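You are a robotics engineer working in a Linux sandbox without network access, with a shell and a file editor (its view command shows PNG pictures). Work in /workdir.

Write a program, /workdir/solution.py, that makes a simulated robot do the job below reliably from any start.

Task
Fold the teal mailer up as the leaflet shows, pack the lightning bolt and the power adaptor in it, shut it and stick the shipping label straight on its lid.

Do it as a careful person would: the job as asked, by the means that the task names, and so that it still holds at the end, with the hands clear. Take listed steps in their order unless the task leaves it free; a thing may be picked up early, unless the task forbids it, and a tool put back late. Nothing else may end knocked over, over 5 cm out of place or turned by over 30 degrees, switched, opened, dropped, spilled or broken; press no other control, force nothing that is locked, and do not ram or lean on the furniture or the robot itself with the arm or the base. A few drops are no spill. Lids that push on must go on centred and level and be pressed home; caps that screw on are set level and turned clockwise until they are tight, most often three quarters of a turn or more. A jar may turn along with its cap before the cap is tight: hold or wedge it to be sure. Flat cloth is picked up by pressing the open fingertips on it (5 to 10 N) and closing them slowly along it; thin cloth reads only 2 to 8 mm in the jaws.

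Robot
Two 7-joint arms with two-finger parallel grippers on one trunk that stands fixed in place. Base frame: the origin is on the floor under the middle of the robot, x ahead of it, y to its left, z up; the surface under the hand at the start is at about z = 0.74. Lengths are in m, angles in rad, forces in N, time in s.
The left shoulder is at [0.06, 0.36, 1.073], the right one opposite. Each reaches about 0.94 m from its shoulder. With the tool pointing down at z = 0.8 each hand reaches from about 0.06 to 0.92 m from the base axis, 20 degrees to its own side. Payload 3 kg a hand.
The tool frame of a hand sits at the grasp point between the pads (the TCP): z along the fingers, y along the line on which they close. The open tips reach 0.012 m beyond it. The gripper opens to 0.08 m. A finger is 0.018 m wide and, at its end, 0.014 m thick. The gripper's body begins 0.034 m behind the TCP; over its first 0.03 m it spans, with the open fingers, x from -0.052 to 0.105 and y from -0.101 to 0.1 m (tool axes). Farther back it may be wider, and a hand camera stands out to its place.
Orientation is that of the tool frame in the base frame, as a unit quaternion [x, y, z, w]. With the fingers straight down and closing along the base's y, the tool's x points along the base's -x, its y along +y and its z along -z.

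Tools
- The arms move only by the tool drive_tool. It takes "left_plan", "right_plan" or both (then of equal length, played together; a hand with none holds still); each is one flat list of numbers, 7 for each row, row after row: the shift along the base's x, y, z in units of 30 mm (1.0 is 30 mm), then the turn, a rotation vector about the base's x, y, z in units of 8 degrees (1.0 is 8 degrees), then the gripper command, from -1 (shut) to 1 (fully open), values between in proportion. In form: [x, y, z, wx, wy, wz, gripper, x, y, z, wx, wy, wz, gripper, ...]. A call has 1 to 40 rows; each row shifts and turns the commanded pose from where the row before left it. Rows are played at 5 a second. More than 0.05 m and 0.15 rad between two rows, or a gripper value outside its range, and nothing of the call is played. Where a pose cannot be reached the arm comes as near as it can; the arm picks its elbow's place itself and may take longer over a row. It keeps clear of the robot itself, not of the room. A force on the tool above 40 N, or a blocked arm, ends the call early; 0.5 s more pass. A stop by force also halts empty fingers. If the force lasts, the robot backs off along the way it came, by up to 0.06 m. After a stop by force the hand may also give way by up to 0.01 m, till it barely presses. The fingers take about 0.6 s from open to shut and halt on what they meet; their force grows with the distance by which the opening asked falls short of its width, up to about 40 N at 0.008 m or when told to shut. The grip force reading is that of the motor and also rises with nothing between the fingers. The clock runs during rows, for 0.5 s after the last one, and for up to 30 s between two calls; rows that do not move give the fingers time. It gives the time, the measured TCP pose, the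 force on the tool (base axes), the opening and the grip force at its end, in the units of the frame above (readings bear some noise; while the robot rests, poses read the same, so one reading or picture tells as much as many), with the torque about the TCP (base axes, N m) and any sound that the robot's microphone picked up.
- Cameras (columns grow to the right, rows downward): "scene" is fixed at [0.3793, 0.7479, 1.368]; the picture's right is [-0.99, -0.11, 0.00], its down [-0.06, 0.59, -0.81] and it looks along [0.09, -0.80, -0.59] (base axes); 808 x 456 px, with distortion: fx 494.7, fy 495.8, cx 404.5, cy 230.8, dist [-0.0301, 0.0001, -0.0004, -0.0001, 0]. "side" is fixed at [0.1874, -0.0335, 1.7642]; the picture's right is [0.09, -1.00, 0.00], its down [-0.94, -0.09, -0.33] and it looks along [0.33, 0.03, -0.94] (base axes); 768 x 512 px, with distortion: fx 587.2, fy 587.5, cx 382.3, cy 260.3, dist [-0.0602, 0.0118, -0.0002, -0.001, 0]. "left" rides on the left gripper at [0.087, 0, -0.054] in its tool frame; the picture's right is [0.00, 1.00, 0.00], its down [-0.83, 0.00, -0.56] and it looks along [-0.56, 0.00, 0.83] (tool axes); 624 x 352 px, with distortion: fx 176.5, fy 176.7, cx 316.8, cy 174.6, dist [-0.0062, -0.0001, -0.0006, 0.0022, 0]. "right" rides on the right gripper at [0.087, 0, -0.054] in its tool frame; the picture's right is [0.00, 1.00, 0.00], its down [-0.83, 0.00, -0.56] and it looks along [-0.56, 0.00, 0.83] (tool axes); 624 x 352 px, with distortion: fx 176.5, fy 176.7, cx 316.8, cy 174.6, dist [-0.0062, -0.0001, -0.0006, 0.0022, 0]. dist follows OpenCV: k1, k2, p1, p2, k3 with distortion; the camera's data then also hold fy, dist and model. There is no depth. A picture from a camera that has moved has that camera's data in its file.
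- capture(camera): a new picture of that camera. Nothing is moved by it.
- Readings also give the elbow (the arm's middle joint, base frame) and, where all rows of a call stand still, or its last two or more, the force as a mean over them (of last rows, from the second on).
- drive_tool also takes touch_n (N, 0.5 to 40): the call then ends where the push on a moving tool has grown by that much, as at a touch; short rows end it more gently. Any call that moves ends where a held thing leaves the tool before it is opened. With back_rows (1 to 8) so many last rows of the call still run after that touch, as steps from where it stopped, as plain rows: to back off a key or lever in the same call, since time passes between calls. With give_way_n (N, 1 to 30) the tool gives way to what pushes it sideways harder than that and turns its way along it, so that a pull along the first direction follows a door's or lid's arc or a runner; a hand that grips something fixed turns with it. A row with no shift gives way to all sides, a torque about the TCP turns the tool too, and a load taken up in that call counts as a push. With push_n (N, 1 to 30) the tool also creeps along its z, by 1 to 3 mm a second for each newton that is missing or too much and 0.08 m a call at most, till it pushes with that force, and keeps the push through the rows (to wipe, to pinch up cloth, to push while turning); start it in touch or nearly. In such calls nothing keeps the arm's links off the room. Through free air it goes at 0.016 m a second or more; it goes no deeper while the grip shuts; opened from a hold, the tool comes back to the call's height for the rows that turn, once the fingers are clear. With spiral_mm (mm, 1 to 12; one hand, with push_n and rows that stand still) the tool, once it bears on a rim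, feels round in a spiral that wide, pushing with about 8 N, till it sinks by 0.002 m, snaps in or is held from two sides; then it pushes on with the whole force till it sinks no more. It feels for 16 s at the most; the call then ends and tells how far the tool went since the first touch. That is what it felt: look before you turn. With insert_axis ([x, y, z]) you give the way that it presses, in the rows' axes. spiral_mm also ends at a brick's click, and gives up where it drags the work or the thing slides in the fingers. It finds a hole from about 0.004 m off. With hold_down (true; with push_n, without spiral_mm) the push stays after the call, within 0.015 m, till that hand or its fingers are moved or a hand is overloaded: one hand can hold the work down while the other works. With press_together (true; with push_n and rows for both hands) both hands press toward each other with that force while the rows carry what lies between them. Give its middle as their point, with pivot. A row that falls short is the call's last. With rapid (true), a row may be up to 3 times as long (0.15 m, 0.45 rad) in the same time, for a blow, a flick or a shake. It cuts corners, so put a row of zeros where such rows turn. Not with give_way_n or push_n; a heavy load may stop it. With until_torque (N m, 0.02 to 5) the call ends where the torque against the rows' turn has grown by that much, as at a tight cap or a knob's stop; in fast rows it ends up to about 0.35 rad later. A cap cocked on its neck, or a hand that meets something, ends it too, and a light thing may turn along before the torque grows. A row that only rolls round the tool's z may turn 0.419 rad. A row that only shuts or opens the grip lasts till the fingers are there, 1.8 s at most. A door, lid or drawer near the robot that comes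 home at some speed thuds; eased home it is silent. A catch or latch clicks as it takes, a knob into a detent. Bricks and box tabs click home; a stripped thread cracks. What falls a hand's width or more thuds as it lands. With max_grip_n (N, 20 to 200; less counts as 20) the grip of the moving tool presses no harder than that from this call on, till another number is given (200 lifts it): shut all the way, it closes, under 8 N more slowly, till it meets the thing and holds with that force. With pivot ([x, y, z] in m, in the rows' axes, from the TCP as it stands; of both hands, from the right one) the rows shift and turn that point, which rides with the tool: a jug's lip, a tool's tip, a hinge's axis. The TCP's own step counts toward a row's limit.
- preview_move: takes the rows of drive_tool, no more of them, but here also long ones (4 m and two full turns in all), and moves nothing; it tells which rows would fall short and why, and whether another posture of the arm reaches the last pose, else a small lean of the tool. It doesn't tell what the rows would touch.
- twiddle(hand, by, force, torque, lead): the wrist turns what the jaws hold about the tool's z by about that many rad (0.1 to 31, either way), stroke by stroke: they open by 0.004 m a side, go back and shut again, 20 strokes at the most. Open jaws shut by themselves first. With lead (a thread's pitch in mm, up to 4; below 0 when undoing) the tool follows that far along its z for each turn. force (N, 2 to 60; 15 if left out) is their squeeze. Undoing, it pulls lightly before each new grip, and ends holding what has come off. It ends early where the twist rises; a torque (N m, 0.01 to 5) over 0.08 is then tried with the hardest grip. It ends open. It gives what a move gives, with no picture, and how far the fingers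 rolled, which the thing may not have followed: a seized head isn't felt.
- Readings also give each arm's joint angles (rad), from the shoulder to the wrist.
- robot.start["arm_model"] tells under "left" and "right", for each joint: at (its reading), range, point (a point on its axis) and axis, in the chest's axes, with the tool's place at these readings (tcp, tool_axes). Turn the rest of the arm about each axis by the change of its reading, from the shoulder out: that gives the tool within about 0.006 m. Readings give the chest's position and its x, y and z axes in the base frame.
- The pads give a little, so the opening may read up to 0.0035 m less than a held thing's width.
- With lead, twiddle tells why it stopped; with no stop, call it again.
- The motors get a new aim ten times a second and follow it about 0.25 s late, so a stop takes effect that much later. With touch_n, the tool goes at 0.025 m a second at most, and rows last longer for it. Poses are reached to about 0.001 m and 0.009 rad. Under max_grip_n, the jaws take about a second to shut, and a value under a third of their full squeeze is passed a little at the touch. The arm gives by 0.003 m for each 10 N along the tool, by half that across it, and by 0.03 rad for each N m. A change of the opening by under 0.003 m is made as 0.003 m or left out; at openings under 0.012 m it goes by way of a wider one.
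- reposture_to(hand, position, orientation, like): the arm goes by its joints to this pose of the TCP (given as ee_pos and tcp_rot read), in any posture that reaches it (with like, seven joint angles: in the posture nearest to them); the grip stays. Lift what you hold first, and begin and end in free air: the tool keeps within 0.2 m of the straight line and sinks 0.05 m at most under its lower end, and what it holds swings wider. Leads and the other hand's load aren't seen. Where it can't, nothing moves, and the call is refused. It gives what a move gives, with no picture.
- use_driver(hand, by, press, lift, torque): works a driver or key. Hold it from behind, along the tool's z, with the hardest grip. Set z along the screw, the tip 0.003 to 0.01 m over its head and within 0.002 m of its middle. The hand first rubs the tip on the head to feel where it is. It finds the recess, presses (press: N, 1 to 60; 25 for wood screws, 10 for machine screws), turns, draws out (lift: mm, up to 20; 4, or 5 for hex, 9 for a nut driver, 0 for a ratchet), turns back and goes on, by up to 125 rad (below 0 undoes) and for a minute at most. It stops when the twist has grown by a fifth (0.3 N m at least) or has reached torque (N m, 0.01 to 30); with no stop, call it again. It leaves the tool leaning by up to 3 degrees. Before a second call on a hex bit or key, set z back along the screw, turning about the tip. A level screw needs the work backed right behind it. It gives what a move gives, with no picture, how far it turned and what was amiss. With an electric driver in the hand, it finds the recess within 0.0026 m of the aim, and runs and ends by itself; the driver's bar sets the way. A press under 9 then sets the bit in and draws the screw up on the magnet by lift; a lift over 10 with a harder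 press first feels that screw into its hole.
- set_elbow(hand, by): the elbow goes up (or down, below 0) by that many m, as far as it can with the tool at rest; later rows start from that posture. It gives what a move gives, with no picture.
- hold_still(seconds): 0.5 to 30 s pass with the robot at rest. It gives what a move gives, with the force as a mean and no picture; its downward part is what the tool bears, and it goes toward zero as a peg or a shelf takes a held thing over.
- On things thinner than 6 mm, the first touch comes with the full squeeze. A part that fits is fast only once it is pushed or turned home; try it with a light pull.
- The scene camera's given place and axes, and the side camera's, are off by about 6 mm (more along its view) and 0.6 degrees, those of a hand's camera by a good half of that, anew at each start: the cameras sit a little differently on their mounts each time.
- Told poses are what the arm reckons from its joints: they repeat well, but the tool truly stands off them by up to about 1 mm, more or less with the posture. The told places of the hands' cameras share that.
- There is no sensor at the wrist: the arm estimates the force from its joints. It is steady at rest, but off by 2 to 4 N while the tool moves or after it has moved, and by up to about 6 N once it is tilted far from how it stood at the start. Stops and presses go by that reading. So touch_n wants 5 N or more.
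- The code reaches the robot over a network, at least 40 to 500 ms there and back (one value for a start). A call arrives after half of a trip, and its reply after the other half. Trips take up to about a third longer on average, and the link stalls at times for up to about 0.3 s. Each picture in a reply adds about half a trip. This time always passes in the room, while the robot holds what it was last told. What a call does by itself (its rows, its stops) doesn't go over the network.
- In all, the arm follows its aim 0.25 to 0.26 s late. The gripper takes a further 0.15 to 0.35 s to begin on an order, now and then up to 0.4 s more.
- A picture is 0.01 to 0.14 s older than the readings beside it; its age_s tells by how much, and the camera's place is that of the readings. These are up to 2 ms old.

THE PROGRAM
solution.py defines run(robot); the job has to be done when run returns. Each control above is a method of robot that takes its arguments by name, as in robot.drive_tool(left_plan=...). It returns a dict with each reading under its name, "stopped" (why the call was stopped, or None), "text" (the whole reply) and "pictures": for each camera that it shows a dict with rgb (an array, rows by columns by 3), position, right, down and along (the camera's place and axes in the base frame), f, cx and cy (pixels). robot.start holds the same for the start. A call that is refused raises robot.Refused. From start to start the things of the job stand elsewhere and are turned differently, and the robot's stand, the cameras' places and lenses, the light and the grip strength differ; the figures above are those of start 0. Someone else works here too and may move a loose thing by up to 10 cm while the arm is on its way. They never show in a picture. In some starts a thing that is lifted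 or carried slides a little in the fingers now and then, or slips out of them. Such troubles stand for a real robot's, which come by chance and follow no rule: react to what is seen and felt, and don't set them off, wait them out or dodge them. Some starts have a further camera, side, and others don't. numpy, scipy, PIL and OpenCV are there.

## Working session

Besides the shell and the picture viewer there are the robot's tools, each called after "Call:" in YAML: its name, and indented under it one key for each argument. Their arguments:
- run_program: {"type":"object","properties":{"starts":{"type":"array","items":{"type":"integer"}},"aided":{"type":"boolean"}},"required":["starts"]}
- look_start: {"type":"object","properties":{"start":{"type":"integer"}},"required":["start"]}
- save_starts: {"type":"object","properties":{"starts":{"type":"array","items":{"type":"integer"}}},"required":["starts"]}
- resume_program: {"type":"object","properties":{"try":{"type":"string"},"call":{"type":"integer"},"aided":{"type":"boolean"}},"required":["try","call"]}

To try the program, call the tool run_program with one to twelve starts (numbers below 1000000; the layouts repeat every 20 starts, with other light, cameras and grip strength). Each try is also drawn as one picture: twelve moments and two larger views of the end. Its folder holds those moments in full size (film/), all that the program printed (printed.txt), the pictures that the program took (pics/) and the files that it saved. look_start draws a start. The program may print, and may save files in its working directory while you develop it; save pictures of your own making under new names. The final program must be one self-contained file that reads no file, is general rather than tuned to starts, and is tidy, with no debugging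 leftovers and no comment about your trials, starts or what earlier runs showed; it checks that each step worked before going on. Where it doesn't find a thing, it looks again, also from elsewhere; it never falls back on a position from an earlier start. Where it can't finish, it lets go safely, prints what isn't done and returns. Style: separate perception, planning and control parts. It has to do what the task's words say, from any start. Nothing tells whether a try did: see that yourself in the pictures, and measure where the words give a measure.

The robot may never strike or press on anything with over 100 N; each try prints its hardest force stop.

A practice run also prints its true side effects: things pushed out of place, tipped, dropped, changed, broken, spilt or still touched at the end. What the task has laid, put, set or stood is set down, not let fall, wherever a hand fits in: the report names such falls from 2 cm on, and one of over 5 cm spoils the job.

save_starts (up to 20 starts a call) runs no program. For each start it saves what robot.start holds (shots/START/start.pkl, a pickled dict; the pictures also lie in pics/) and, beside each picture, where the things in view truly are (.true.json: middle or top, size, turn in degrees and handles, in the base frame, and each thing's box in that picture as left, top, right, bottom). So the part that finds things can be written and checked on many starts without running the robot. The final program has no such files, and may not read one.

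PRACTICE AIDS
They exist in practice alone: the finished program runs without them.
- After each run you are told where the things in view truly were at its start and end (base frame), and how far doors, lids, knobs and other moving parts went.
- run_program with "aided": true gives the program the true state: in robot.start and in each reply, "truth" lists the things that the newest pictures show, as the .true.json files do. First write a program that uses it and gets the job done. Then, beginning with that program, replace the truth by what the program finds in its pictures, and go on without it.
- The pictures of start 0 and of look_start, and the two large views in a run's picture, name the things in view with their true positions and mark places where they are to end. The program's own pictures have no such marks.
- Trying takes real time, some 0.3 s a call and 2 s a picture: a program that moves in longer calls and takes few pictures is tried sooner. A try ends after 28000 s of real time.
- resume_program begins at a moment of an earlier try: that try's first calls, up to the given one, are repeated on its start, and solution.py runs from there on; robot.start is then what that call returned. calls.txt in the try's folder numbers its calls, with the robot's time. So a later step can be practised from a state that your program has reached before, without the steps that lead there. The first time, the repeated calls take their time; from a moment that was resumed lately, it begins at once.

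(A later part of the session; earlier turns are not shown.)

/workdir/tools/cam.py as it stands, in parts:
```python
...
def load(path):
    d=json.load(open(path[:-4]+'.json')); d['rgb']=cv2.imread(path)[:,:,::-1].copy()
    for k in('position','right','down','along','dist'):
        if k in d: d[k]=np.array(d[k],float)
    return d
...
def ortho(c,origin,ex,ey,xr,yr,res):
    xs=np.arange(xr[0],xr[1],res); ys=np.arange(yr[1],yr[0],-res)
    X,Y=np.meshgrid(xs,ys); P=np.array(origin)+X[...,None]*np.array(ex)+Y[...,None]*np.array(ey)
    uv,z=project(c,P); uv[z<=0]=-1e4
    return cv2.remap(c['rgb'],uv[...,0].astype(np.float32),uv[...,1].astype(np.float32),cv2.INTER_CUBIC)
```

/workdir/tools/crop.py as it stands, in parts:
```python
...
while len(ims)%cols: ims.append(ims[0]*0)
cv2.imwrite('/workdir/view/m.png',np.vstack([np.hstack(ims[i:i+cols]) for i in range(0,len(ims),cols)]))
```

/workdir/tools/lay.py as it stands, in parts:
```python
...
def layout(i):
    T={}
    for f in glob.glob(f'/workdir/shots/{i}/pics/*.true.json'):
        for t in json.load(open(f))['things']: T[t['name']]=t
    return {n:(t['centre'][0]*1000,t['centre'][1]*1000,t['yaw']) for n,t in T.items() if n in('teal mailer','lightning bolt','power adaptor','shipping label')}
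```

```bash
cd /workdir && cat src/job.py
```

```text
# ======================================================================================
# Control: the job
# ======================================================================================

class Job:
    def __init__(self, robot):
        self.arms = Arms(robot)
        self.eyes = Eyes(self.arms)
        self.reach = {hand: Reach(robot.start, hand) for hand in SIDE}
        self.box = None       # the mailer's frame
        self.angles = {}      # its creases, as last seen
        self.site = None      # where it is to be worked on
        self.places = {}      # the goods and the label

    # ---- looking

    def survey(self):
        self.arms.go_both({HAND[side]: [lookout(side)] for side in HAND})
        self.box, self.places, edge = self.eyes.survey()
        self.look()
        self.site = choose_site(edge, self.places)
        dbg(self, f'site {self.site.origin} edge {edge}')

    def stand_back(self):
        """Takes both hands to where they watch the mailer from, in their usual posture."""
        arms, paths = self.arms, {}
        for side, hand in HAND.items():
            there = watch(side, self.box.origin)
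            here = arms.told[hand]
            if np.abs(arms.joints(hand) - self.reach[hand].solve(here, arms.ELBOW_UP)[0]).max() > 0.8:
                arms.go(hand, shifted(here, max(0, TABLE + 330 - here.pos[2]) * UP))
                arms.fly(hand, there, arms.ELBOW_UP)
            paths[hand] = [shifted(arms.told[hand], max(0, TABLE + 260 - arms.told[hand].pos[2]) * UP), there]
        arms.go_both(paths)

    def look(self, tag=""):
        self.stand_back()
        self.box, self.angles = self.eyes.mailer(self.box, self.angles, tag)

    # ---- folding

    def near_side(self):
        """The side whose hand reaches the middle of the mailer best."""
        return 1 if self.box.origin[1] < 30 else -1

    def front_side(self):
        """The side on which the front wall lies."""
        return 1 if cos(self.box.yaw) > -0.05 else -1

    def raise_front(self):
        """One hand holds the sheet down. The other pushes against its front edge and drags that up."""
        arms, frame = self.arms, self.box.mirrored(self.front_side())
        lifter, holder = HAND[frame.side], HAND[-frame.side]

        def tip():
            return frame.local(arms.measured(lifter).pos) + attitude(-90) @ NAIL

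        def felt(hand):
            return (arms.force(hand) @ frame.axes)[1]

        def bite(edge):
            y, z, pull = edge + 2.5, floor - 0.2, 4.0
            paths = {lifter: [15.0, edge_push(frame, edge - 5, 12), edge_push(frame, edge - 5, 4),
                              1.0, edge_push(frame, edge - 5, z), 0.8, edge_push(frame, y, z)],
                     holder: [3.0, sheet_hold(frame, floor + CARD + 1), 1.0, sheet_hold(frame, floor - 6, pull)]}
            for _ in range(6):
                if arms.move(paths, step=0.8):
                    return False, tip()[1]
                dbg(self, 'in', lifter, holder)
                if -felt(lifter) > 10.5:
                    break
                y += np.clip((12.5 + felt(lifter)) / 2, 0.8, 3.0)
                pull += np.clip((7 - felt(holder)) / 3, 0, 2)
                paths = {lifter: [edge_push(frame, y, z)], holder: [sheet_hold(frame, floor - 6, pull)]}
            edge = tip()[1] + 1.0
            arc = [edge_push(frame, y + WALL * (1 - cos(angle)), z + WALL * sin(angle)) for angle in range(4, 49, 4)]
            return not arms.move({lifter: arc}) and -felt(lifter) > 4.5, edge

        edge = -HALF_DEPTH - WALL
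        arms.go_both({holder: [sheet_hold(frame, 220, -60), sheet_hold(frame, 120, -30)],
                      lifter: [edge_push(frame, -150, 220), edge_push(frame, -95, 120)]})
        self.eyes.mailer(self.box, self.angles, "hover")
        arms.go_both({holder: [sheet_hold(frame, 20, -30)], lifter: [edge_push(frame, -90, 7)]})
        arms.touch(lifter, -9 * UP)
        floor = tip()[2] - CARD
        arms.go(lifter, edge_push(frame, -90, 12), edge_push(frame, edge - 5, 12))
        arms.go(holder, sheet_hold(frame, 8))
        for _ in range(6):
            lifted, edge = bite(edge)
            dbg(self, 'top', lifter, holder)
            arms.go(lifter, edge_push(frame, edge - 5, tip()[2] + 2), step=15)
            if lifted:
                break
        else:
            raise Trouble("the front edge does not come up")
        arms.go(lifter, edge_push(frame, edge - 5, 7), *[behind_front(frame, edge, a) for a in range(20, 111, 5)], step=15)
        arms.wait(3)
        dbg(self, 'over', lifter, holder)
        arms.go(lifter, *[behind_front(frame, edge, angle) for angle in range(100, 54, -10)])
        arms.go_both({lifter: [shifted(arms.told[lifter], frame.axes @ (0, -20, 90)), edge_push(frame, -150, 220)],
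                      holder: [sheet_hold(frame, 10), sheet_hold(frame, 140), sheet_hold(frame, 230, -60)]})

    def plan_carry(self):
        """The hand, grasp and first posture with the most room to carry the sheet to its site."""
        options = []
        for side, hand in HAND.items():
            frame = self.box.mirrored(side)
            hanging = Place((450, 20, TABLE + CARRY), -90, side, SLOPE)
            for cost, grasp in ((0, (60, 0)), (0.05, (60, 180)), (0.1, (-30, 0)), (0.15, (-30, 180))):
                path = carry_path(frame, grasp, self.angles["front"], hanging)
                path.insert(0, shifted(wall_pinch(frame, grasp, self.angles["front"], 40, 130), 130 * UP))
                last = np.array(self.arms.ELBOW_WIDE) - np.radians([0] * 6 + [grasp[1]])
                joints, room = self.reach[hand].follow(path[::-1], last)
                options.append((min(room, 0.15) - cost - 0.04 * (side != self.front_side()), frame, grasp, hanging, joints))
        return max(options, key=lambda option: option[0])[1:]

    def begin_back(self):
        """Carries the sheet to its site, and bends its back crease while it hangs in the air."""
        arms, wall = self.arms, self.angles["front"]
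        frame, grasp, hanging, joints = self.plan_carry()
        carrier, bender = HAND[frame.side], HAND[-frame.side]
        dbg(self, f'carry {carrier} {grasp} {joints}')
        arms.go(bender, aside(-frame.side))
        above = wall_pinch(frame, grasp, wall, 40, 130)
        arms.fly(carrier, shifted(above, 130 * UP), joints)
        arms.go(carrier, above)
        self.eyes.mailer(self.box, self.angles, "hover")
        arms.go(carrier, wall_pinch(frame, grasp, wall, 40))
        arms.pinch(carrier, "the front wall")
        path = carry_path(frame, grasp, wall, hanging)
        arms.go(carrier, 8.0, path[1], 20.0, *path[2:], turn=4)
        self.box = hanging.mirrored(1)
        dbg(self, 'carried', carrier)
        other = hanging.mirrored(-frame.side)
        arms.go(bender, shifted(wing_pinch(other, 0, 80, 130), 100 * UP))
        self.eyes.mailer(self.box, self.angles, "hanging")
        arms.go(bender, shifted(wing_pinch(other, 0, 80, 70), 30 * UP), wing_pinch(other, 0, 80, 45), 15.0, wing_pinch(other, 0, 80))
        arms.pinch(bender, "the lid's wing")
        arms.go(bender, *[wing_pinch(other, angle, 0) for angle in range(5, 126, 5)])
        arms.wait(3)
        dbg(self, '125', carrier, bender)
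        arms.go(bender, *[wing_pinch(other, angle, 0) for angle in range(120, 64, -5)])
        arms.grip(bender, 50)
        arms.go(bender, wing_pinch(other, 65, 50, 60), shifted(wing_pinch(other, 65, 50, 120), 40 * UP))
        site = self.site.mirrored(frame.side)
        arms.go(bender, shifted(aside(-frame.side), (0, max(0, site.origin[1] * frame.side) * frame.side, 0)))
        arms.go(carrier, 20.0, shifted(wall_pinch(site, grasp, 55, 0), 170 * UP), shifted(wall_pinch(site, grasp, 55, 0), 30 * UP), 8.0, shifted(wall_pinch(site, grasp, 68, 0), UP))
        self.box = self.site
        arms.grip(carrier, 30)
        arms.go(carrier, wall_pinch(site, grasp, 68, 30, 130))
        dbg(self, 'laid', carrier, bender)

    def overfold_walls(self):
        """Bends the back and front walls far inward and dwells there, so that they spring back to about upright."""
        arms, frame = self.arms, self.box.mirrored(self.near_side())
        pusher, holder, other = HAND[frame.side], HAND[-frame.side], frame.mirrored(-frame.side)
        clear = HALF_DEPTH + 229 * cos(min(self.angles["back"], 80)) + 65

        def push(way):
            arms.go(pusher, *[wall_push(frame, way, angle) for angle in range(90, 141, 5)],
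                    2.0, wall_push(frame, way, 145), wall_push(frame, way, 148.5), step=12)
            arms.wait(3)
            dbg(self, 'over', 'left', 'right')
            arms.go(pusher, *[wall_push(frame, way, angle) for angle in range(140, 89, -10)])

        arms.go_both({holder: [flap_hold(other, 150)], pusher: [rear(frame, 190, clear, 260, 0)]})
        self.eyes.mailer(self.box, self.angles, "hover")
        arms.go(holder, flap_hold(other, 8), 2.0, flap_hold(other, CARD + 1))
        arms.hold_down(holder)
        arms.go(pusher, rear(frame, 50, clear, 150, 0), rear(frame, 40, clear - 15, 80, 5), rear(frame, 30, 170, 55, 18),
                12.0, rear(frame, 30, 110, 50, 28), rear(frame, 30, 80, 50, 30))
        push(1)
        arms.go(pusher, rear(frame, 30, 115, 55, 25), rear(frame, 30, 165, 110, 0), rear(frame, 60, 160, 270, 0),
                frame.pose((120, 0, 270), 0), frame.pose((60, -110, 270), -90), frame.pose((30, -110, 120), -90),
                frame.pose((30, -110, 46), -90))
        push(-1)
        arms.go(pusher, frame.pose((30, -110, 46), -90), frame.pose((30, -120, 140), -90), frame.pose((150, -80, 260), -45))
        arms.let_up(holder)

    def take_front_wall(self, frame):
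        arms, holder = self.arms, HAND[-frame.side]
        there = wall_hold(frame, 36)
        above = shifted(there, -90 * there.rot[:, 2])
        arms.go(holder, shifted(above, frame.axes @ (-60, 0, 60)), shifted(above, frame.axes @ (0, -10, 0)))
        self.eyes.mailer(self.box, self.angles, "hover")
        arms.go(holder, 20.0, shifted(there, -35 * there.rot[:, 2]), there)
        arms.pinch(holder, "the front wall")
        dbg(self, 'holding', holder)

    def leave_front_wall(self, frame):
        arms, holder = self.arms, HAND[-frame.side]
        arms.grip(holder, 30)
        there = arms.told[holder]
        arms.go(holder, shifted(there, -45 * there.rot[:, 2]), shifted(there, frame.axes @ (-60, -20, 90)),
                shifted(there, frame.axes @ (-150, 10, 170)))

    def fold_ears(self, frame, fixed):
        """Turns one side's ears in. The walls are `fixed` once the other side is rolled."""
        arms, hand = self.arms, HAND[frame.side]
        out = frame.axes @ (1, 0, 0)

        def front(angle):
            return ear_push(frame, -1, angle, 0, (0, 0), 88 if fixed else HELD)

        def back(angle):
            return back_ear_push(frame, angle, fixed)

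        arms.go(hand, shifted(front(-18), 90 * UP + 40 * out), shifted(front(-18), 50 * UP), front(-18),
                15.0, *map(front, range(-10, 147, 12)))
        arms.wait(3)
        dbg(self, 'dwell', hand)
        start = shifted(back(0), frame.axes @ (3, 14, 0))
        arms.go(hand, *map(front, range(130, 69, -20)), frame.pose((175, -60, 110), 0, width=80),
                shifted(start, 50 * out + 50 * UP), shifted(start, 25 * out), start, 15.0, *map(back, range(0, 151, 10)))
        arms.wait(3)
        dbg(self, 'dwell', hand)
        arms.go(hand, *map(back, range(135, 74, -15)), shifted(back(75), 40 * UP + 10 * out))
        if fixed:
            arms.go(hand, frame.pose((220, -20, 130), -90))
            return
        arms.go(hand, back_ear_pinch(frame, 68, 40, 45), back_ear_pinch(frame, 68, 40))
        arms.pinch(hand, "the back ear")
        arms.go(hand, *[back_ear_pinch(frame, wall, 0) for wall in range(72, 97, 3)])
        arms.grip(hand, 30)
        arms.go(hand, back_ear_pinch(frame, 86, 30), back_ear_pinch(frame, 86, 30, 50),
                shifted(back_ear_pinch(frame, 80, 0, 70), 120 * out))

    def roll_side(self, frame, fixed):
        """Tips the box to get under a side flap, rolls that over the ears and presses its tabs home."""
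        arms, worker, holder = self.arms, HAND[frame.side], HAND[-frame.side]
        tipping = [wall_hold(frame, 0, roll, 95 if fixed else 141) for roll in np.linspace(0, 20 if fixed else 17, 7)]
        arms.go(worker, ramp(frame, 270, 140, 0, 35))
        self.eyes.mailer(self.box, self.angles, "ears")
        dbg(self, 'ears', worker)
        arms.go(holder, *tipping)
        arms.go(worker, ramp(frame, 240, 60, 0, 35), ramp(frame, 190, 48, 0, 35), step=20)
        arms.go(holder, *tipping[::-1])
        raising = (175, 70, 0, 33), (160, 91, -30, 30), (139, 103, -70, 25), (119, 106, -90, 25), (97, 99, -90, 30)
        arms.go(worker, *[ramp(frame, *key) for key in raising], step=10)
        dbg(self, 'raised', worker)
        rolling = ((161, 62, 30, 60), (161, 62, 30, 60), (142, 48, 35, 60), (133, 38, 35, 60), (112, 48, 26, 48),
                   (94, 50, 16, 46), (94, 32, 12, 40), (94, 27, 8, 26), (95, 27, 4, 17))
        ready = astride(frame, 97, 24.5, 0, 15)
        arms.go(worker, *[astride(frame, *key) for key in rolling], ready, ready, step=5, loose=True)
        dbg(self, 'rolled', worker)
        arms.clicks = 0
        for width in (8.4, 8.0, 8.8, 7.6, 8.4, 9.2):
            arms.press(worker, 22, 18, width)
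            dbg(self, width, worker)
            arms.press(worker, 22, 8, 15)
            dbg(self, 'open', worker)
            if arms.clicks:
                break
            arms.let_up(worker, 11)
            arms.go(worker, ready, step=2, loose=True)
        arms.press(worker, 27, 8, 22)
        arms.let_up(worker, 20)
        arms.go(worker, astride(frame, 105, 110, 0, 30), astride(frame, 200, 180, 0, 30))
        if not arms.clicks:
            raise Trouble("the side wall's tabs did not click home")

    def make_side(self, side):
        frame, fixed = self.box.mirrored(side), side > 0
        self.take_front_wall(frame)
        self.fold_ears(frame, fixed)
        self.roll_side(frame, fixed)
        self.leave_front_wall(frame)

    # ---- packing

    def pick(self, item):
        arms, hand = self.arms, "left"
        place = handy(item, self.places[item.name])
        arms.go(hand, item_grasp(item, place, 260, 70), item_grasp(item, place, 100, 70))
        self.eyes.mailer(self.box, self.angles, "item " + item.name)
        arms.go(hand, item_grasp(item, place, 40, 70), 15.0, item_grasp(item, place, item.grip_z, 70))
        arms.grip(hand, 0)
        dbg(self, 'gripped', hand)
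        arms.go(hand, 20.0, item_grasp(item, place, 40, 0), 45.0, item_grasp(item, place, 130, 0))

    def clear_site(self):
        """Moves those of the goods aside that lie where the hands will need room."""
        arms, hand = self.arms, "left"
        for item in ITEMS:
            if not in_the_way(item, self.places[item.name], self.site):
                continue
            goal = next((place for place in waiting_places(item, self.site) if self.eyes.bare(footprint(item, place), item)), None)
            if goal is None:
                raise Trouble(f"no room for the {item.name}")
            goal = handy(item, goal)
            dbg(self, f'{item.name} to {goal.origin} {goal.yaw}')
            self.pick(item)
            arms.go(hand, item_grasp(item, goal, 130, 0), item_grasp(item, goal, 30, 0), 8.0, item_grasp(item, goal, item.grip_z + 0.5, 0))
            arms.grip(hand, item.width + 15)
            arms.go(hand, item_grasp(item, goal, 130, item.width + 15))
            self.places[item.name] = goal
            self.eyes.mailer(self.box, self.angles, "moved " + item.name)

    def pack(self, item):
        arms, box, hand = self.arms, self.box, "left"
        self.pick(item)
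        goal = Place(box.point((*item.spot, 0)), box.yaw + item.turn)
        forward, outside = box.axes @ (0, -25, 0), box.axes @ (-230, -70, 0)
        arms.go(hand, shifted(item_grasp(item, goal, 130, 0), outside), shifted(item_grasp(item, goal, 130, 0), 2 * forward))
        self.eyes.mailer(self.box, self.angles, "held " + item.name)
        arms.go(hand, 20.0, shifted(item_grasp(item, goal, 90, 0), forward), item_grasp(item, goal, 80, 0),
                10.0, item_grasp(item, goal, 24.5, 0))
        dbg(self, 'low', hand)
        arms.grip(hand, item.width + 7)
        arms.go(hand, item_grasp(item, goal, 80, item.width + 7), shifted(item_grasp(item, goal, 130, 70), 2 * forward))
        self.eyes.mailer(self.box, self.angles, "packed " + item.name)
        arms.go(hand, shifted(item_grasp(item, goal, 130, 70), outside))

    # ---- shutting

    def crease_tuck(self, frame):
        arms, hand, holder = self.arms, HAND[frame.side], HAND[-frame.side]
        arms.go(hand, shifted(tuck_pinch(frame, 0, 60, 130), 40 * UP), tuck_pinch(frame, 0, 60, 40), 15.0, tuck_pinch(frame, 0, 60))
        arms.pinch(hand, "the tuck flap")
        arms.hold_down(holder, 22)
        arms.go(hand, *[tuck_pinch(frame, tuck, 0) for tuck in range(5, 126, 5)])
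        arms.wait(3)
        dbg(self, 'tuck', hand, holder)
        arms.go(hand, *[tuck_pinch(frame, tuck, 0) for tuck in range(120, 69, -5)])
        arms.grip(hand, 30)
        arms.go(hand, 10.0, tuck_pinch(frame, 70, 30, 40), 45.0, shifted(tuck_pinch(frame, 20, 30, 150), 40 * UP))
        arms.let_up(holder, 11)

    def crease_wing(self, frame):
        arms, hand, holder = self.arms, HAND[frame.side], HAND[-frame.side]
        around = wing_grasp(frame, 0, 0, 60, back_off=28.5)
        arms.go(hand, shifted(around, frame.axes @ (110, 0, 60)), 20.0, around)
        arms.pinch(hand, "the lid's wing")
        arms.hold_down(holder, 22)
        arms.go(hand, *[wing_grasp(frame, angle, -angle, 0) for angle in range(5, 61, 5)])
        arms.wait(3)
        keys = (60, -58, 10), (64, -52, 20), (70, -44, 32), (78, -36, 42), (86, -28, 46), (98, -20, 46)
        arms.go(hand, *[wing_grasp(frame, *key) for key in keys], turn=4, loose=True)
        arms.wait(3)
        dbg(self, 'wing', hand, holder)
        away = wing_grasp(frame, 45, 0, 70)
        arms.go(hand, 10.0, wing_grasp(frame, 80, -10, 50), away, 45.0, shifted(away, frame.axes @ (130, 0, 60)), loose=True)
        arms.let_up(holder, 11)

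    def crease_flaps(self, side, *creasings):
        """The hand of one side creases flaps of the lid, while the other presses the box onto the table."""
        arms, frame, holder = self.arms, self.box.mirrored(side), HAND[-side]
        arms.go(holder, shifted(rim_press(frame, 100, 170), frame.axes @ (0, -20, 0)), rim_press(frame, 40))
        self.eyes.mailer(self.box, self.angles, "hover")
        for creasing in creasings:
            arms.go(holder, rim_press(frame, 4), step=10)
            creasing(frame)
        arms.go(holder, rim_press(frame, 40), rim_press(frame, 70, 170))

    def overfold_wings(self):
        frames = {hand: self.box.mirrored(side) for side, hand in HAND.items()}

        def both(path, **options):
            self.arms.go_both({hand: path(frame) for hand, frame in frames.items()}, **options)

        both(lambda f: [shifted(wing_cage(f, 200, 28, 10), 40 * UP), wing_cage(f, 130, 28, 10), 6.0, wing_cage(f, 76, 28, 10)])
        both(lambda f: [wing_cage(f, *key) for key in ((64, 26), (58, 16), (57, 11), (57, 11))], step=2, loose=True)
        self.arms.wait(3)
        dbg(self, 'flat', 'left', 'right')
        both(lambda f: [2.0, wing_cage(f, 60, 31), wing_cage(f, 76, 31, 4), 6.0, wing_cage(f, 110, 31, 10),
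                        45.0, shifted(wing_cage(f, 200, 31, 10), 60 * UP)], loose=True)

    def shut_lid(self):
        arms, box = self.arms, self.box.mirrored(self.near_side())
        hand = HAND[box.side]
        arms.go(HAND[-box.side], shifted(watch(-box.side, box.origin), box.axes @ (-120, 0, 0)))
        ready = corner_grasp(box, 0, 10)
        arms.go(hand, shifted(ready, box.axes @ (190, 20, 90)), shifted(ready, box.axes @ (0, 20, 50)), 15.0, ready, corner_grasp(box, 0))
        arms.go(hand, *[corner_grasp(box, stage) for stage in np.arange(0.25, 8.1, 0.25)], loose=True)
        dbg(self, 'tucked', hand)
        keys = (163, -6, 68), (169, -2, 68), (175, 3, 80), (182, 6, 80)
        arms.go(hand, *[lid_push(box, *key) for key in keys], step=2, turn=2, loose=True)
        dbg(self, 'down', hand)
        arms.go(hand, shifted(lid_push(box, *keys[-1]), 12 * UP), box.pose((0, -35, TOP_Z + 14), 0), 3.0, box.pose((0, -35, TOP_Z + 4), 0))
        arms.press(hand, 10, 10)
        dbg(self, 'pressed', hand)
        arms.let_up(hand, 30)

    # ---- labelling

    def stick_label(self):
        arms, hand, helper = self.arms, "right", "left"
        feeder = self.places["shipping label"]
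        arms.fly(hand, label_pinch(feeder, -90, 230, 54), arms.ELBOW_OUT)
        there = label_pinch(feeder, -26, 12, 54)
        arms.go(hand, label_pinch(feeder, -70, 110, 54))
        self.eyes.mailer(self.box, self.angles, "label high")
        arms.go(hand, shifted(there, -50 * there.rot[:, 2]))
        self.eyes.mailer(self.box, self.angles, "label near")
        arms.go(hand, there, step=12)
        dbg(self, 'at label', hand)
        arms.grip(hand, 0)
        arms.go(hand, *[label_pinch(feeder, y, z, 0) for y, z in ((-20, 28), (-8, 53), (0, 78), (0, 110))], step=5.0, loose=True)
        spot = Place(self.box.point((23, -3, TOP_Z + MID)), self.box.yaw)
        arms.go(hand, label_pinch(spot, -8, 110, 0), loose=True)
        self.eyes.mailer(self.box, self.angles, "label held")
        arms.go(hand, label_pinch(spot, -8, 62, 0), step=10, loose=True)
        arms.go(hand, *[label_pinch(spot, y, z, 0) for y, z in ((-8, 54), (-12, 48), (-19, 36), (-24, 24), (-26, 17))], step=2, loose=True)
        dbg(self, 'laid', hand)
        arms.go(helper, label_dab(spot, -100, 60, 160), label_dab(spot, 0, 45, 60), 10.0, label_dab(spot, 0, 38, 4))
        arms.hold_down(helper, 10)
        dbg(self, 'pinned', hand, helper)
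        arms.go(hand, *[label_pinch(spot, y, z, 10) for y, z in ((-24, 21), (-44, 21), (-64, 25))], step=2, loose=True)
        arms.go(hand, label_pinch(spot, -80, 60, 10), shifted(label_pinch(spot, -80, 160, 10), spot.axes @ (220, 0, 0)))
        arms.let_up(helper, 12)
        dbg(self, 'free', hand, helper)
        for y in (36, 12, -12, -34):
            for x in (-15, 15):
                arms.go(helper, spot.pose((x, y, 8), 90), 3.0, spot.pose((x, y, 1), 90))
                arms.press(helper, 8, 6)
                dbg(self, 'dab', helper)
                arms.let_up(helper, 12)

    def steps(self):
        return [("clear", self.clear_site), ("front", self.raise_front), ("back", self.begin_back), ("walls", self.overfold_walls),
                ("left side", lambda: self.make_side(-1)), ("right side", lambda: self.make_side(1)),
                ("bolt", lambda: self.pack(BOLT)), ("adaptor", lambda: self.pack(ADAPTOR)),
                ("left flaps", lambda: self.crease_flaps(-1, self.crease_tuck, self.crease_wing)),
                ("right flap", lambda: self.crease_flaps(1, self.crease_wing)),
                ("wings", self.overfold_wings), ("shut", self.shut_lid), ("label", self.stick_label)]
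```

```bash
cd /workdir && cat b.sh; cat src/geo.py src/card.py; ls tools; cat tools/cam.py tools/lay.py p.sh; ls runs | tail -12
```

```text
#!/bin/bash
# usage: b.sh part...   (concatenates src/part.py into solution.py)
cd /workdir; : > solution.py; for p in "$@"; do cat src/$p.py >> solution.py; done; python3 -m py_compile solution.py && echo built
import re
import time
from collections import namedtuple

import cv2
import numpy as np
from scipy.spatial.transform import Rotation

# ======================================================================================
# Geometry. Lengths are in mm and angles in degrees; only the Arms class speaks metres.
# ======================================================================================

TIP = 12.2          # fingertips, beyond the TCP
HALF_FINGER = 8.7   # half a finger's width
FINGER = 14.0       # a finger's thickness at its end
UP = np.array([0.0, 0.0, 1.0])
HAND = {1: "right", -1: "left"}
SIDE = {"right": 1, "left": -1}

Pose = namedtuple("Pose", "pos rot width")


def sin(angle):
    return np.sin(np.radians(angle))


def cos(angle):
    return np.cos(np.radians(angle))


def wrap(angle, middle=0.0):
    return (angle - middle + 180.0) % 360.0 - 180.0 + middle


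def toward(heading, amount=1.0):
    return np.array([cos(heading), sin(heading)]) * amount


def spin(vector):
    """The rotation matrix of a rotation vector given in degrees."""
    return Rotation.from_rotvec(np.radians(vector)).as_matrix()


def attitude(heading, lean=(0.0, 0.0)):
    """The tool pointing down with its camera toward `heading`, then its wrist leant toward +x and +y."""
    upright = np.array([[cos(heading), sin(heading), 0], [sin(heading), -cos(heading), 0], [0, 0, -1]])
    return spin([-lean[1], lean[0], 0]) @ upright


def heading_and_lean(rot):
    """The inverse of attitude()."""
    wrist = -rot[:, 2]
    flat = np.hypot(wrist[0], wrist[1])
    lean = wrist[:2] / max(flat, 1e-9) * np.degrees(np.arctan2(flat, wrist[2]))
    upright = spin([lean[1], -lean[0], 0]) @ rot
    return np.degrees(np.arctan2(upright[1, 0], upright[0, 0])), lean


def corner(heading, lean, direction, width=0.0):
    """The corner of the fingertips (tool axes) that stands out farthest in a direction."""
    signs = np.sign(np.round(np.asarray(direction, float) @ attitude(heading, lean), 6))
    return np.array([signs[0] * HALF_FINGER, signs[1] * (width / 2 + FINGER), TIP])


class Place:
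    """A frame on the table. With side -1 its x is mirrored, so that one plan serves either hand."""

    def __init__(self, origin, yaw, side=1, pitch=0.0):
        self.origin = np.array(origin, float)
        self.yaw = float(yaw)
        self.side = side
        self.pitch = pitch
        self.axes = spin(UP * yaw) @ spin([pitch, 0, 0]) @ np.diag([side, 1.0, 1.0])

    def mirrored(self, side):
        return Place(self.origin, self.yaw, side, self.pitch)

    def point(self, local):
        return self.origin + np.asarray(local, float) @ self.axes.T

    def local(self, point):
        return (np.asarray(point, float) - self.origin) @ self.axes

    def pose(self, point, heading, lean=(0.0, 0.0), width=0.0, tip=(0.0, 0.0, TIP)):
        """The pose that puts the tool's point `tip` (tool axes) at `point`."""
        rot = attitude(heading, lean)
        pos = np.asarray(point, float) - rot @ np.asarray(tip, float)
        return Pose(self.point(pos), self.axes @ rot @ np.diag([1.0, self.side, 1.0]), width)


def shifted(pose, by, width=None):
    return Pose(pose.pos + np.asarray(by, float), pose.rot, pose.width if width is None else width)


def opened(pose, width):
    return pose._replace(width=width)


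# ======================================================================================
# The mailer. Its frame: the middle of its floor, y toward the lid, z up from the table.
# ======================================================================================

TABLE = 740.0
CARD = 3.0
MID = CARD / 2
HALF_DEPTH = 56.3     # front and back creases
EAR_X = 90.0
SIDE_X = 93.2
WALL = 63.1           # every wall's height, crease to crease
TOP_Z = MID + WALL
LID_END = 229.1       # the crease between lid and tuck flap
WING_X = 82.0

Panel = namedtuple("Panel", "parent hinge outward outline")


def flat_panels():
    def both_ways(half):
        return half + [(-x, y) for x, y in reversed(half)]

    panels = {
        "floor": Panel(None, None, None, both_ways([(93.2, -56.3), (93.2, 56.3)])),
        "front": Panel("floor", (0, -56.3), (0, -1), both_ways([(90, -56.3), (90, -119.3), (11, -119.3), (7, -111.5)])),
        "back": Panel("floor", (0, 56.3), (0, 1), both_ways([(90, 56.3), (90, 119.4)])),
        "lid": Panel("back", (0, 119.4), (0, 1), both_ways([(82, 119.4), (82, 229.1)])),
        "tuck": Panel("lid", (0, 229.1), (0, 1), both_ways([(77.5, 229.1), (76, 266), (71, 279), (59, 285)])),
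    }
    ear = [(90, 59), (141, 60), (141, 102), (116, 114.5), (90, 117)]
    for side, name in HAND.items():
        def add(part, parent, hinge, outline):
            panels[f"{name} {part}"] = Panel(parent, (side * hinge, 0), (side, 0), [(side * x, y) for x, y in outline])

        add("front ear", "front", EAR_X, [(x, -y) for x, y in ear])
        add("back ear", "back", EAR_X, ear)
        add("wing", "lid", WING_X, [(82, 121), (97, 125), (112, 136), (125, 152), (134.5, 170), (134.5, 203), (82, 222)])
        add("outer", "floor", SIDE_X, [(93.2, -57.5), (156.3, -57.5), (156.3, 57.5), (93.2, 57.5)])
        add("top", f"{name} outer", 156.3, [(156.3, -54), (163, -54), (163, 54), (156.3, 54)])
        add("inner", f"{name} top", 163, [(163, -54), (222.5, -51), (222.5, 51), (163, 51)])
    return panels


PANELS = flat_panels()


def fold(angles):
    """For each panel, the rotation and shift that take it from the flat sheet to the given crease angles."""
    placed = {"floor": (np.eye(3), np.zeros(3))}
    for name, panel in PANELS.items():
        if panel.parent:
            rot, shift = placed[panel.parent]
            hinge = np.array([*panel.hinge, MID])
            own = spin(np.array([panel.outward[1], -panel.outward[0], 0]) * angles.get(name, 0.0))
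            placed[name] = rot @ own, rot @ (hinge - own @ hinge) + shift
    return placed


def on_panel(angles, name, x, y, off=0.0):
    """Where a point of the flat sheet, `off` above its middle plane, lies once folded."""
    rot, shift = fold(angles)[name]
    return rot @ np.array([x, y, MID + off]) + shift

cam.py
chk.py
crop.py
dry.py
geom.py
ik.py
lay.py
mont.py
pics.py
site.py_
stops.py
summ.py
tl.py
import json,cv2,numpy as np
def load(path):
    d=json.load(open(path[:-4]+'.json')); d['rgb']=cv2.imread(path)[:,:,::-1].copy()
    for k in('position','right','down','along','dist'):
        if k in d: d[k]=np.array(d[k],float)
    return d
def project(c,P):
    d=np.asarray(P,float)-c['position']; z=d@c['along']; x=d@c['right']/z; y=d@c['down']/z
    k1,k2,p1,p2,k3=c.get('dist',np.zeros(5)); r=x*x+y*y; g=1+k1*r+k2*r*r+k3*r**3
    u=x*g+2*p1*x*y+p2*(r+2*x*x); v=y*g+p1*(r+2*y*y)+2*p2*x*y
    return np.stack([c['f']*u+c['cx'],c.get('fy',c['f'])*v+c['cy']],-1),z
def ortho(c,origin,ex,ey,xr,yr,res):
    xs=np.arange(xr[0],xr[1],res); ys=np.arange(yr[1],yr[0],-res)
    X,Y=np.meshgrid(xs,ys); P=np.array(origin)+X[...,None]*np.array(ex)+Y[...,None]*np.array(ey)
    uv,z=project(c,P); uv[z<=0]=-1e4
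    return cv2.remap(c['rgb'],uv[...,0].astype(np.float32),uv[...,1].astype(np.float32),cv2.INTER_CUBIC)
import json,glob,numpy as np
def layout(i):
    T={}
    for f in glob.glob(f'/workdir/shots/{i}/pics/*.true.json'):
        for t in json.load(open(f))['things']: T[t['name']]=t
    return {n:(t['centre'][0]*1000,t['centre'][1]*1000,t['yaw']) for n,t in T.items() if n in('teal mailer','lightning bolt','power adaptor','shipping label')}
#!/bin/bash
cd /workdir; cat ${1:-$(ls -d runs/* | tail -1)}/printed.txt | sed 's/ \(lfe\|liw\|low\|lwt\|riw\|row\|rwt\|rfe\|lbe\|rbe\)=[0-9]*//g' | cut -c1-${2:-220}
062_start16
063_start16
064_start16
065_start16
066_start16
067_start16
068_start0
068_start10
068_start12
068_start17
068_start19
068_start4
```

```bash
cd /workdir && ls runs/068_start12 runs/068_start12/pics | head -60; python3 -c "
import pickle
L=pickle.load(open('runs/068_start12/looks.pkl','rb'))
for l in L: print(l['tag'], list(l['pics']), list(l['truth']))
import pprint
pprint.pprint(L[-1]['truth'],width=220,compact=True)
"
```

```text
runs/068_start12:
calls.txt
film
film.png
log.pkl
looks.pkl
pics
printed.txt
solution.py

runs/068_start12/pics:
000_left.json
000_left.png
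000_right.json
000_right.png
000_scene.json
000_scene.png
000_side.json
000_side.png
002_left.json
002_left.png
003_right.json
003_right.png
004_scene.json
004_scene.png
005_side.json
005_side.png
007_left.json
007_left.png
008_right.json
008_right.png
011_left.json
011_left.png
012_right.json
012_right.png
033_left.json
033_left.png
034_right.json
034_right.png
035_scene.json
035_scene.png
036_side.json
036_side.png
041_left.json
041_left.png
042_right.json
042_right.png
050_left.json
050_left.png
051_right.json
051_right.png
071_left.json
071_left.png
072_right.json
072_right.png
073_scene.json
073_scene.png
074_side.json
074_side.png
survey ['left', 'right', 'scene', 'side'] ['teal mailer', 'lightning bolt', 'inside', 'power adaptor', 'shipping label', 'right lid wing', 'lid', 'tuck flap', 'right back ear', 'back wall', 'left lid wing', 'right outer wall', 'right wall top', 'left back ear', 'right inner wall', 'right front ear']
 ['left', 'right'] ['teal mailer', 'lightning bolt', 'inside', 'power adaptor', 'shipping label', 'right lid wing', 'lid', 'tuck flap', 'right back ear', 'back wall', 'left lid wing', 'right outer wall', 'right wall top', 'left back ear', 'right inner wall', 'right front ear', 'label feeder', 'front wall', 'left outer wall']
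hover ['left', 'right'] ['teal mailer', 'lightning bolt', 'inside', 'power adaptor', 'shipping label', 'right lid wing', 'lid', 'tuck flap', 'right back ear', 'back wall', 'left lid wing', 'right outer wall', 'right wall top', 'left back ear', 'right inner wall', 'right front ear', 'label feeder', 'front wall', 'left outer wall', 'left front ear']
after front ['left', 'right', 'scene', 'side'] ['teal mailer', 'lightning bolt', 'inside', 'power adaptor', 'shipping label', 'right lid wing', 'lid', 'tuck flap', 'right back ear', 'back wall', 'left lid wing', 'right outer wall', 'right wall top', 'left back ear', 'right inner wall', 'right front ear', 'label feeder', 'front wall', 'left outer wall', 'left front ear', 'left wall top']
hover ['left', 'right'] ['teal mailer', 'lightning bolt', 'inside', 'power adaptor', 'shipping label', 'right lid wing', 'lid', 'tuck flap', 'right back ear', 'back wall', 'left lid wing', 'right outer wall', 'right wall top', 'left back ear', 'right inner wall', 'right front ear', 'label feeder', 'front wall', 'left outer wall', 'left front ear', 'left wall top', 'knurled silver nut', 'mailer leaflet', 'left inner wall']
hanging ['left', 'right'] ['teal mailer', 'lightning bolt', 'inside', 'power adaptor', 'shipping label', 'right lid wing', 'lid', 'tuck flap', 'right back ear', 'back wall', 'left lid wing', 'right outer wall', 'right wall top', 'left back ear', 'right inner wall', 'right front ear', 'label feeder', 'front wall', 'left outer wall', 'left front ear', 'left wall top', 'knurled silver nut', 'mailer leaflet', 'left inner wall']
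after back ['left', 'right', 'scene', 'side'] ['teal mailer', 'lightning bolt', 'inside', 'power adaptor', 'shipping label', 'right lid wing', 'lid', 'tuck flap', 'right back ear', 'back wall', 'left lid wing', 'right outer wall', 'right wall top', 'left back ear', 'right inner wall', 'right front ear', 'label feeder', 'front wall', 'left outer wall', 'left front ear', 'left wall top', 'knurled silver nut', 'mailer leaflet', 'left inner wall']
{'back wall': {'axis': [0.0, -1.0, 0.0], 'centre': [0.548, 0.008, 0.768], 'moves': 'turns', 'name': 'teal mailer back wall', 'now': 57.1, 'pivot': [0.531, 0.008, 0.741], 'shut_open': [90.0, 0.0]},
 'front wall': {'axis': [0.0, 1.0, 0.0], 'centre': [0.403, 0.008, 0.769], 'moves': 'turns', 'name': 'teal mailer front wall', 'now': 61.8, 'pivot': [0.418, 0.008, 0.741], 'shut_open': [90.0, 0.0]},
 'inside': {'name': 'teal mailer inside', 'size': [0.142, 0.086], 'top': [0.478, 0.008, 0.743], 'yaw': -90.0},
 'knurled silver nut': {'centre': [0.51, -0.688, 0.747], 'foot_top_z': [0.74, 0.754], 'name': 'knurled silver nut', 'size': [0.025, 0.025, 0.014], 'tilt': 0, 'yaw': -90.0},
 'label feeder': {'centre': [0.696, -0.345, 0.777], 'foot_top_z': [0.74, 0.815], 'name': 'label feeder', 'size': [0.12, 0.118, 0.075], 'tilt': 0, 'yaw': -90.0},
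 'left back ear': {'axis': [0.54, 0.0, 0.84],
                   'centre': [0.547, 0.123, 0.767],
                   'handles': [[0.545, 0.142, 0.764]],
                   'moves': 'turns',
                   'name': 'teal mailer left back ear',
                   'now': 0.0,
                   'pivot': [0.548, 0.098, 0.769],
                   'shut_open': [90.0, 0.0]},
 'left front ear': {'axis': [0.47, 0.0, -0.88],
                    'centre': [0.404, 0.123, 0.768],
                    'handles': [[0.406, 0.143, 0.765]],
                    'moves': 'turns',
                    'name': 'teal mailer left front ear',
                    'now': 0.0,
                    'pivot': [0.403, 0.098, 0.77],
                    'shut_open': [90.0, 0.0]},
 'left inner wall': {'axis': [1.0, 0.0, 0.0],
                     'centre': [0.475, 0.202, 0.742],
                     'handles': [[0.475, 0.225, 0.742]],
                     'moves': 'turns',
                     'name': 'teal mailer left inner wall',
                     'now': -0.0,
                     'pivot': [0.475, 0.171, 0.742],
                     'shut_open': [90.0, 0.0]},
 'left lid wing': {'axis': [0.53, 0.0, 0.85],
                   'centre': [0.594, 0.113, 0.841],
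                   'handles': [[0.601, 0.136, 0.851]],
                   'moves': 'turns',
                   'name': 'teal mailer left lid wing',
                   'now': -0.0,
                   'pivot': [0.593, 0.09, 0.84],
                   'shut_open': [90.0, 0.0]},
 'left outer wall': {'axis': [1.0, 0.0, 0.0], 'centre': [0.474, 0.133, 0.742], 'moves': 'turns', 'name': 'teal mailer left outer wall', 'now': 0.2, 'pivot': [0.474, 0.101, 0.741], 'shut_open': [90.0, 0.0]},
 'left wall top': {'axis': [1.0, 0.0, 0.0], 'centre': [0.475, 0.168, 0.742], 'moves': 'turns', 'name': 'teal mailer left wall top', 'now': -0.0, 'pivot': [0.475, 0.164, 0.742], 'shut_open': [90.0, 0.0]},
 'lid': {'axis': [0.0, -1.0, 0.0], 'centre': [0.594, 0.008, 0.841], 'moves': 'turns', 'name': 'teal mailer lid', 'now': 0.8, 'pivot': [0.565, 0.008, 0.794], 'shut_open': [90.0, 0.0]},
 'lightning bolt': {'centre': [0.575, 0.421, 0.748], 'foot_top_z': [0.74, 0.757], 'name': 'lightning bolt', 'size': [0.12, 0.05, 0.017], 'tilt': 0, 'yaw': 95.0},
 'mailer leaflet': {'centre': [0.979, 0.0, 0.873], 'foot_top_z': [0.74, 1.005], 'name': 'mailer leaflet', 'size': [0.42, 0.193, 0.265], 'tilt': 0, 'yaw': -90.0},
 'power adaptor': {'centre': [0.778, 0.179, 0.751], 'foot_top_z': [0.74, 0.762], 'name': 'power adaptor', 'size': [0.066, 0.038, 0.022], 'tilt': 0, 'yaw': 23.0},
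 'right back ear': {'axis': [-0.54, 0.0, -0.84],
                    'centre': [0.547, -0.107, 0.767],
                    'handles': [[0.544, -0.127, 0.764]],
                    'moves': 'turns',
                    'name': 'teal mailer right back ear',
                    'now': 0.1,
                    'pivot': [0.548, -0.082, 0.769],
                    'shut_open': [90.0, 0.0]},
 'right front ear': {'axis': [-0.47, 0.0, 0.88],
                     'centre': [0.403, -0.107, 0.768],
                     'handles': [[0.405, -0.126, 0.765]],
                     'moves': 'turns',
                     'name': 'teal mailer right front ear',
                     'now': 0.0,
                     'pivot': [0.402, -0.082, 0.77],
                     'shut_open': [90.0, 0.0]},
 'right inner wall': {'axis': [-1.0, 0.0, 0.0],
                      'centre': [0.473, -0.186, 0.742],
                      'handles': [[0.473, -0.209, 0.742]],
                      'moves': 'turns',
                      'name': 'teal mailer right inner wall',
                      'now': -0.0,
                      'pivot': [0.474, -0.155, 0.742],
                      'shut_open': [90.0, 0.0]},
 'right lid wing': {'axis': [-0.53, 0.0, -0.85],
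                    'centre': [0.594, -0.098, 0.841],
                    'handles': [[0.6, -0.12, 0.851]],
                    'moves': 'turns',
                    'name': 'teal mailer right lid wing',
                    'now': 0.0,
                    'pivot': [0.593, -0.074, 0.84],
                    'shut_open': [90.0, 0.0]},
 'right outer wall': {'axis': [-1.0, 0.0, 0.0], 'centre': [0.474, -0.117, 0.742], 'moves': 'turns', 'name': 'teal mailer right outer wall', 'now': 0.4, 'pivot': [0.474, -0.085, 0.741], 'shut_open': [90.0, 0.0]},
 'right wall top': {'axis': [-1.0, 0.0, 0.0], 'centre': [0.474, -0.152, 0.742], 'moves': 'turns', 'name': 'teal mailer right wall top', 'now': -0.0, 'pivot': [0.474, -0.148, 0.742], 'shut_open': [90.0, 0.0]},
 'shipping label': {'centre': [0.658, -0.345, 0.815], 'foot_top_z': [0.814, 0.816], 'name': 'shipping label', 'size': [0.06, 0.09, 0.0], 'tilt': 0, 'yaw': -90.0},
 'teal mailer': {'centre': [0.474, 0.008, 0.741], 'foot_top_z': [0.74, 0.743], 'name': 'teal mailer', 'size': [0.186, 0.113, 0.003], 'tilt': 0, 'yaw': -90.0},
 'tuck flap': {'axis': [0.0, -1.0, 0.0],
               'centre': [0.638, 0.007, 0.911],
               'handles': [[0.649, 0.007, 0.928]],
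               'moves': 'turns',
               'name': 'teal mailer tuck flap',
               'now': -0.0,
               'pivot': [0.623, 0.007, 0.887],
               'shut_open': [90.0, 0.0]}}
```

```bash
cd /workdir && cat tools/mont.py tools/crop.py; python3 - <<'E'
import sys; sys.path.insert(0,'tools')
from cam import *
from lay import layout
import glob
ims=[]
for i in (10,17,13,2,4,0):
    f=glob.glob(f'shots/{i}/pics/*side.png')
    if not f: f=glob.glob(f'shots/{i}/pics/*scene.png')
    c=load(f[0]); o=ortho(c,(0,0,.74),(0,-1,0),(1,0,0),(-.75,.85),(.1,1.1),.0025)
    o=np.ascontiguousarray(o[:,:,::-1])
    for y in range(-800,800,200):
        u=int((-y/1000+.75)/.0025); cv2.line(o,(u,0),(u,8),(255,255,255),1); cv2.putText(o,str(y),(u,20),0,.35,(255,255,255))
    for x in range(200,1100,200):
        v=int((1.1-x/1000)/.0025); cv2.putText(o,str(x),(0,v),0,.35,(255,255,255))
    ims.append(o); print(i,f[0],layout(i))
cv2.imwrite('view/m.png',np.vstack([np.hstack(ims[k:k+2]) for k in (0,2,4)]))
E
```

```text
import sys,cv2,numpy as np
def mont(files,out,cols=3,w=640):
    ims=[]
    for f in files:
        im=cv2.imread(f) if isinstance(f,str) else f
        if im is None: continue
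        im=cv2.resize(im,(w,int(im.shape[0]*w/im.shape[1])),interpolation=cv2.INTER_AREA if im.shape[1]>w else cv2.INTER_CUBIC)
        if isinstance(f,str): cv2.putText(im,f[-28:],(4,14),0,0.45,(0,255,255),1)
        ims.append(im)
    h=max(i.shape[0] for i in ims)
    ims=[np.pad(i,((0,h-i.shape[0]),(0,0),(0,0))) for i in ims]
    while len(ims)%cols: ims.append(np.zeros_like(ims[0]))
    cv2.imwrite(out,np.vstack([np.hstack(ims[i:i+cols]) for i in range(0,len(ims),cols)]))
if __name__=='__main__':
    mont(sys.argv[4:],sys.argv[1],int(sys.argv[2]),int(sys.argv[3]))
import sys,cv2,numpy as np
# crop.py cols scale x0 y0 x1 y1 files
cols,sc=int(sys.argv[1]),float(sys.argv[2]); x0,y0,x1,y1=map(int,sys.argv[3:7]); ims=[]
for f in sys.argv[7:]:
    im=cv2.resize(cv2.imread(f)[y0:y1,x0:x1],None,fx=sc,fy=sc,interpolation=cv2.INTER_CUBIC); cv2.putText(im,f.split('/')[-1],(4,14),0,0.5,(0,255,255),1); ims.append(im)
while len(ims)%cols: ims.append(ims[0]*0)
cv2.imwrite('/workdir/view/m.png',np.vstack([np.hstack(ims[i:i+cols]) for i in range(0,len(ims),cols)]))
10 shots/10/pics/000_side.png {'teal mailer': (324.0, 5.0, -91.0), 'lightning bolt': (310.0, 346.0, -87.0), 'power adaptor': (510.0, 253.0, -113.0), 'shipping label': (478.0, -296.0, -114.0)}
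17 shots/17/pics/000_side.png {'teal mailer': (439.0, 71.0, -49.0), 'lightning bolt': (438.0, 399.0, -108.0), 'power adaptor': (325.0, 440.0, 154.0), 'shipping label': (464.0, -241.0, -62.0)}
13 shots/13/pics/000_side.png {'teal mailer': (335.0, -46.0, -76.0), 'lightning bolt': (588.0, 245.0, 178.0), 'power adaptor': (417.0, 265.0, 141.0), 'shipping label': (457.0, -395.0, -69.0)}
2 shots/2/pics/000_side.png {'teal mailer': (487.0, -149.0, 17.0), 'lightning bolt': (503.0, 276.0, 108.0), 'power adaptor': (320.0, 276.0, -129.0), 'shipping label': (508.0, -395.0, -90.0)}
4 shots/4/pics/000_side.png {'teal mailer': (519.0, 4.0, -118.0), 'lightning bolt': (448.0, 271.0, -100.0), 'power adaptor': (548.0, 219.0, 58.0), 'shipping label': (689.0, -424.0, -84.0)}
0 shots/0/pics/000_side.png {'teal mailer': (535.0, 75.0, 140.0), 'lightning bolt': (680.0, 281.0, 112.0), 'power adaptor': (425.0, 298.0, 123.0), 'shipping label': (483.0, -340.0, -65.0)}
```

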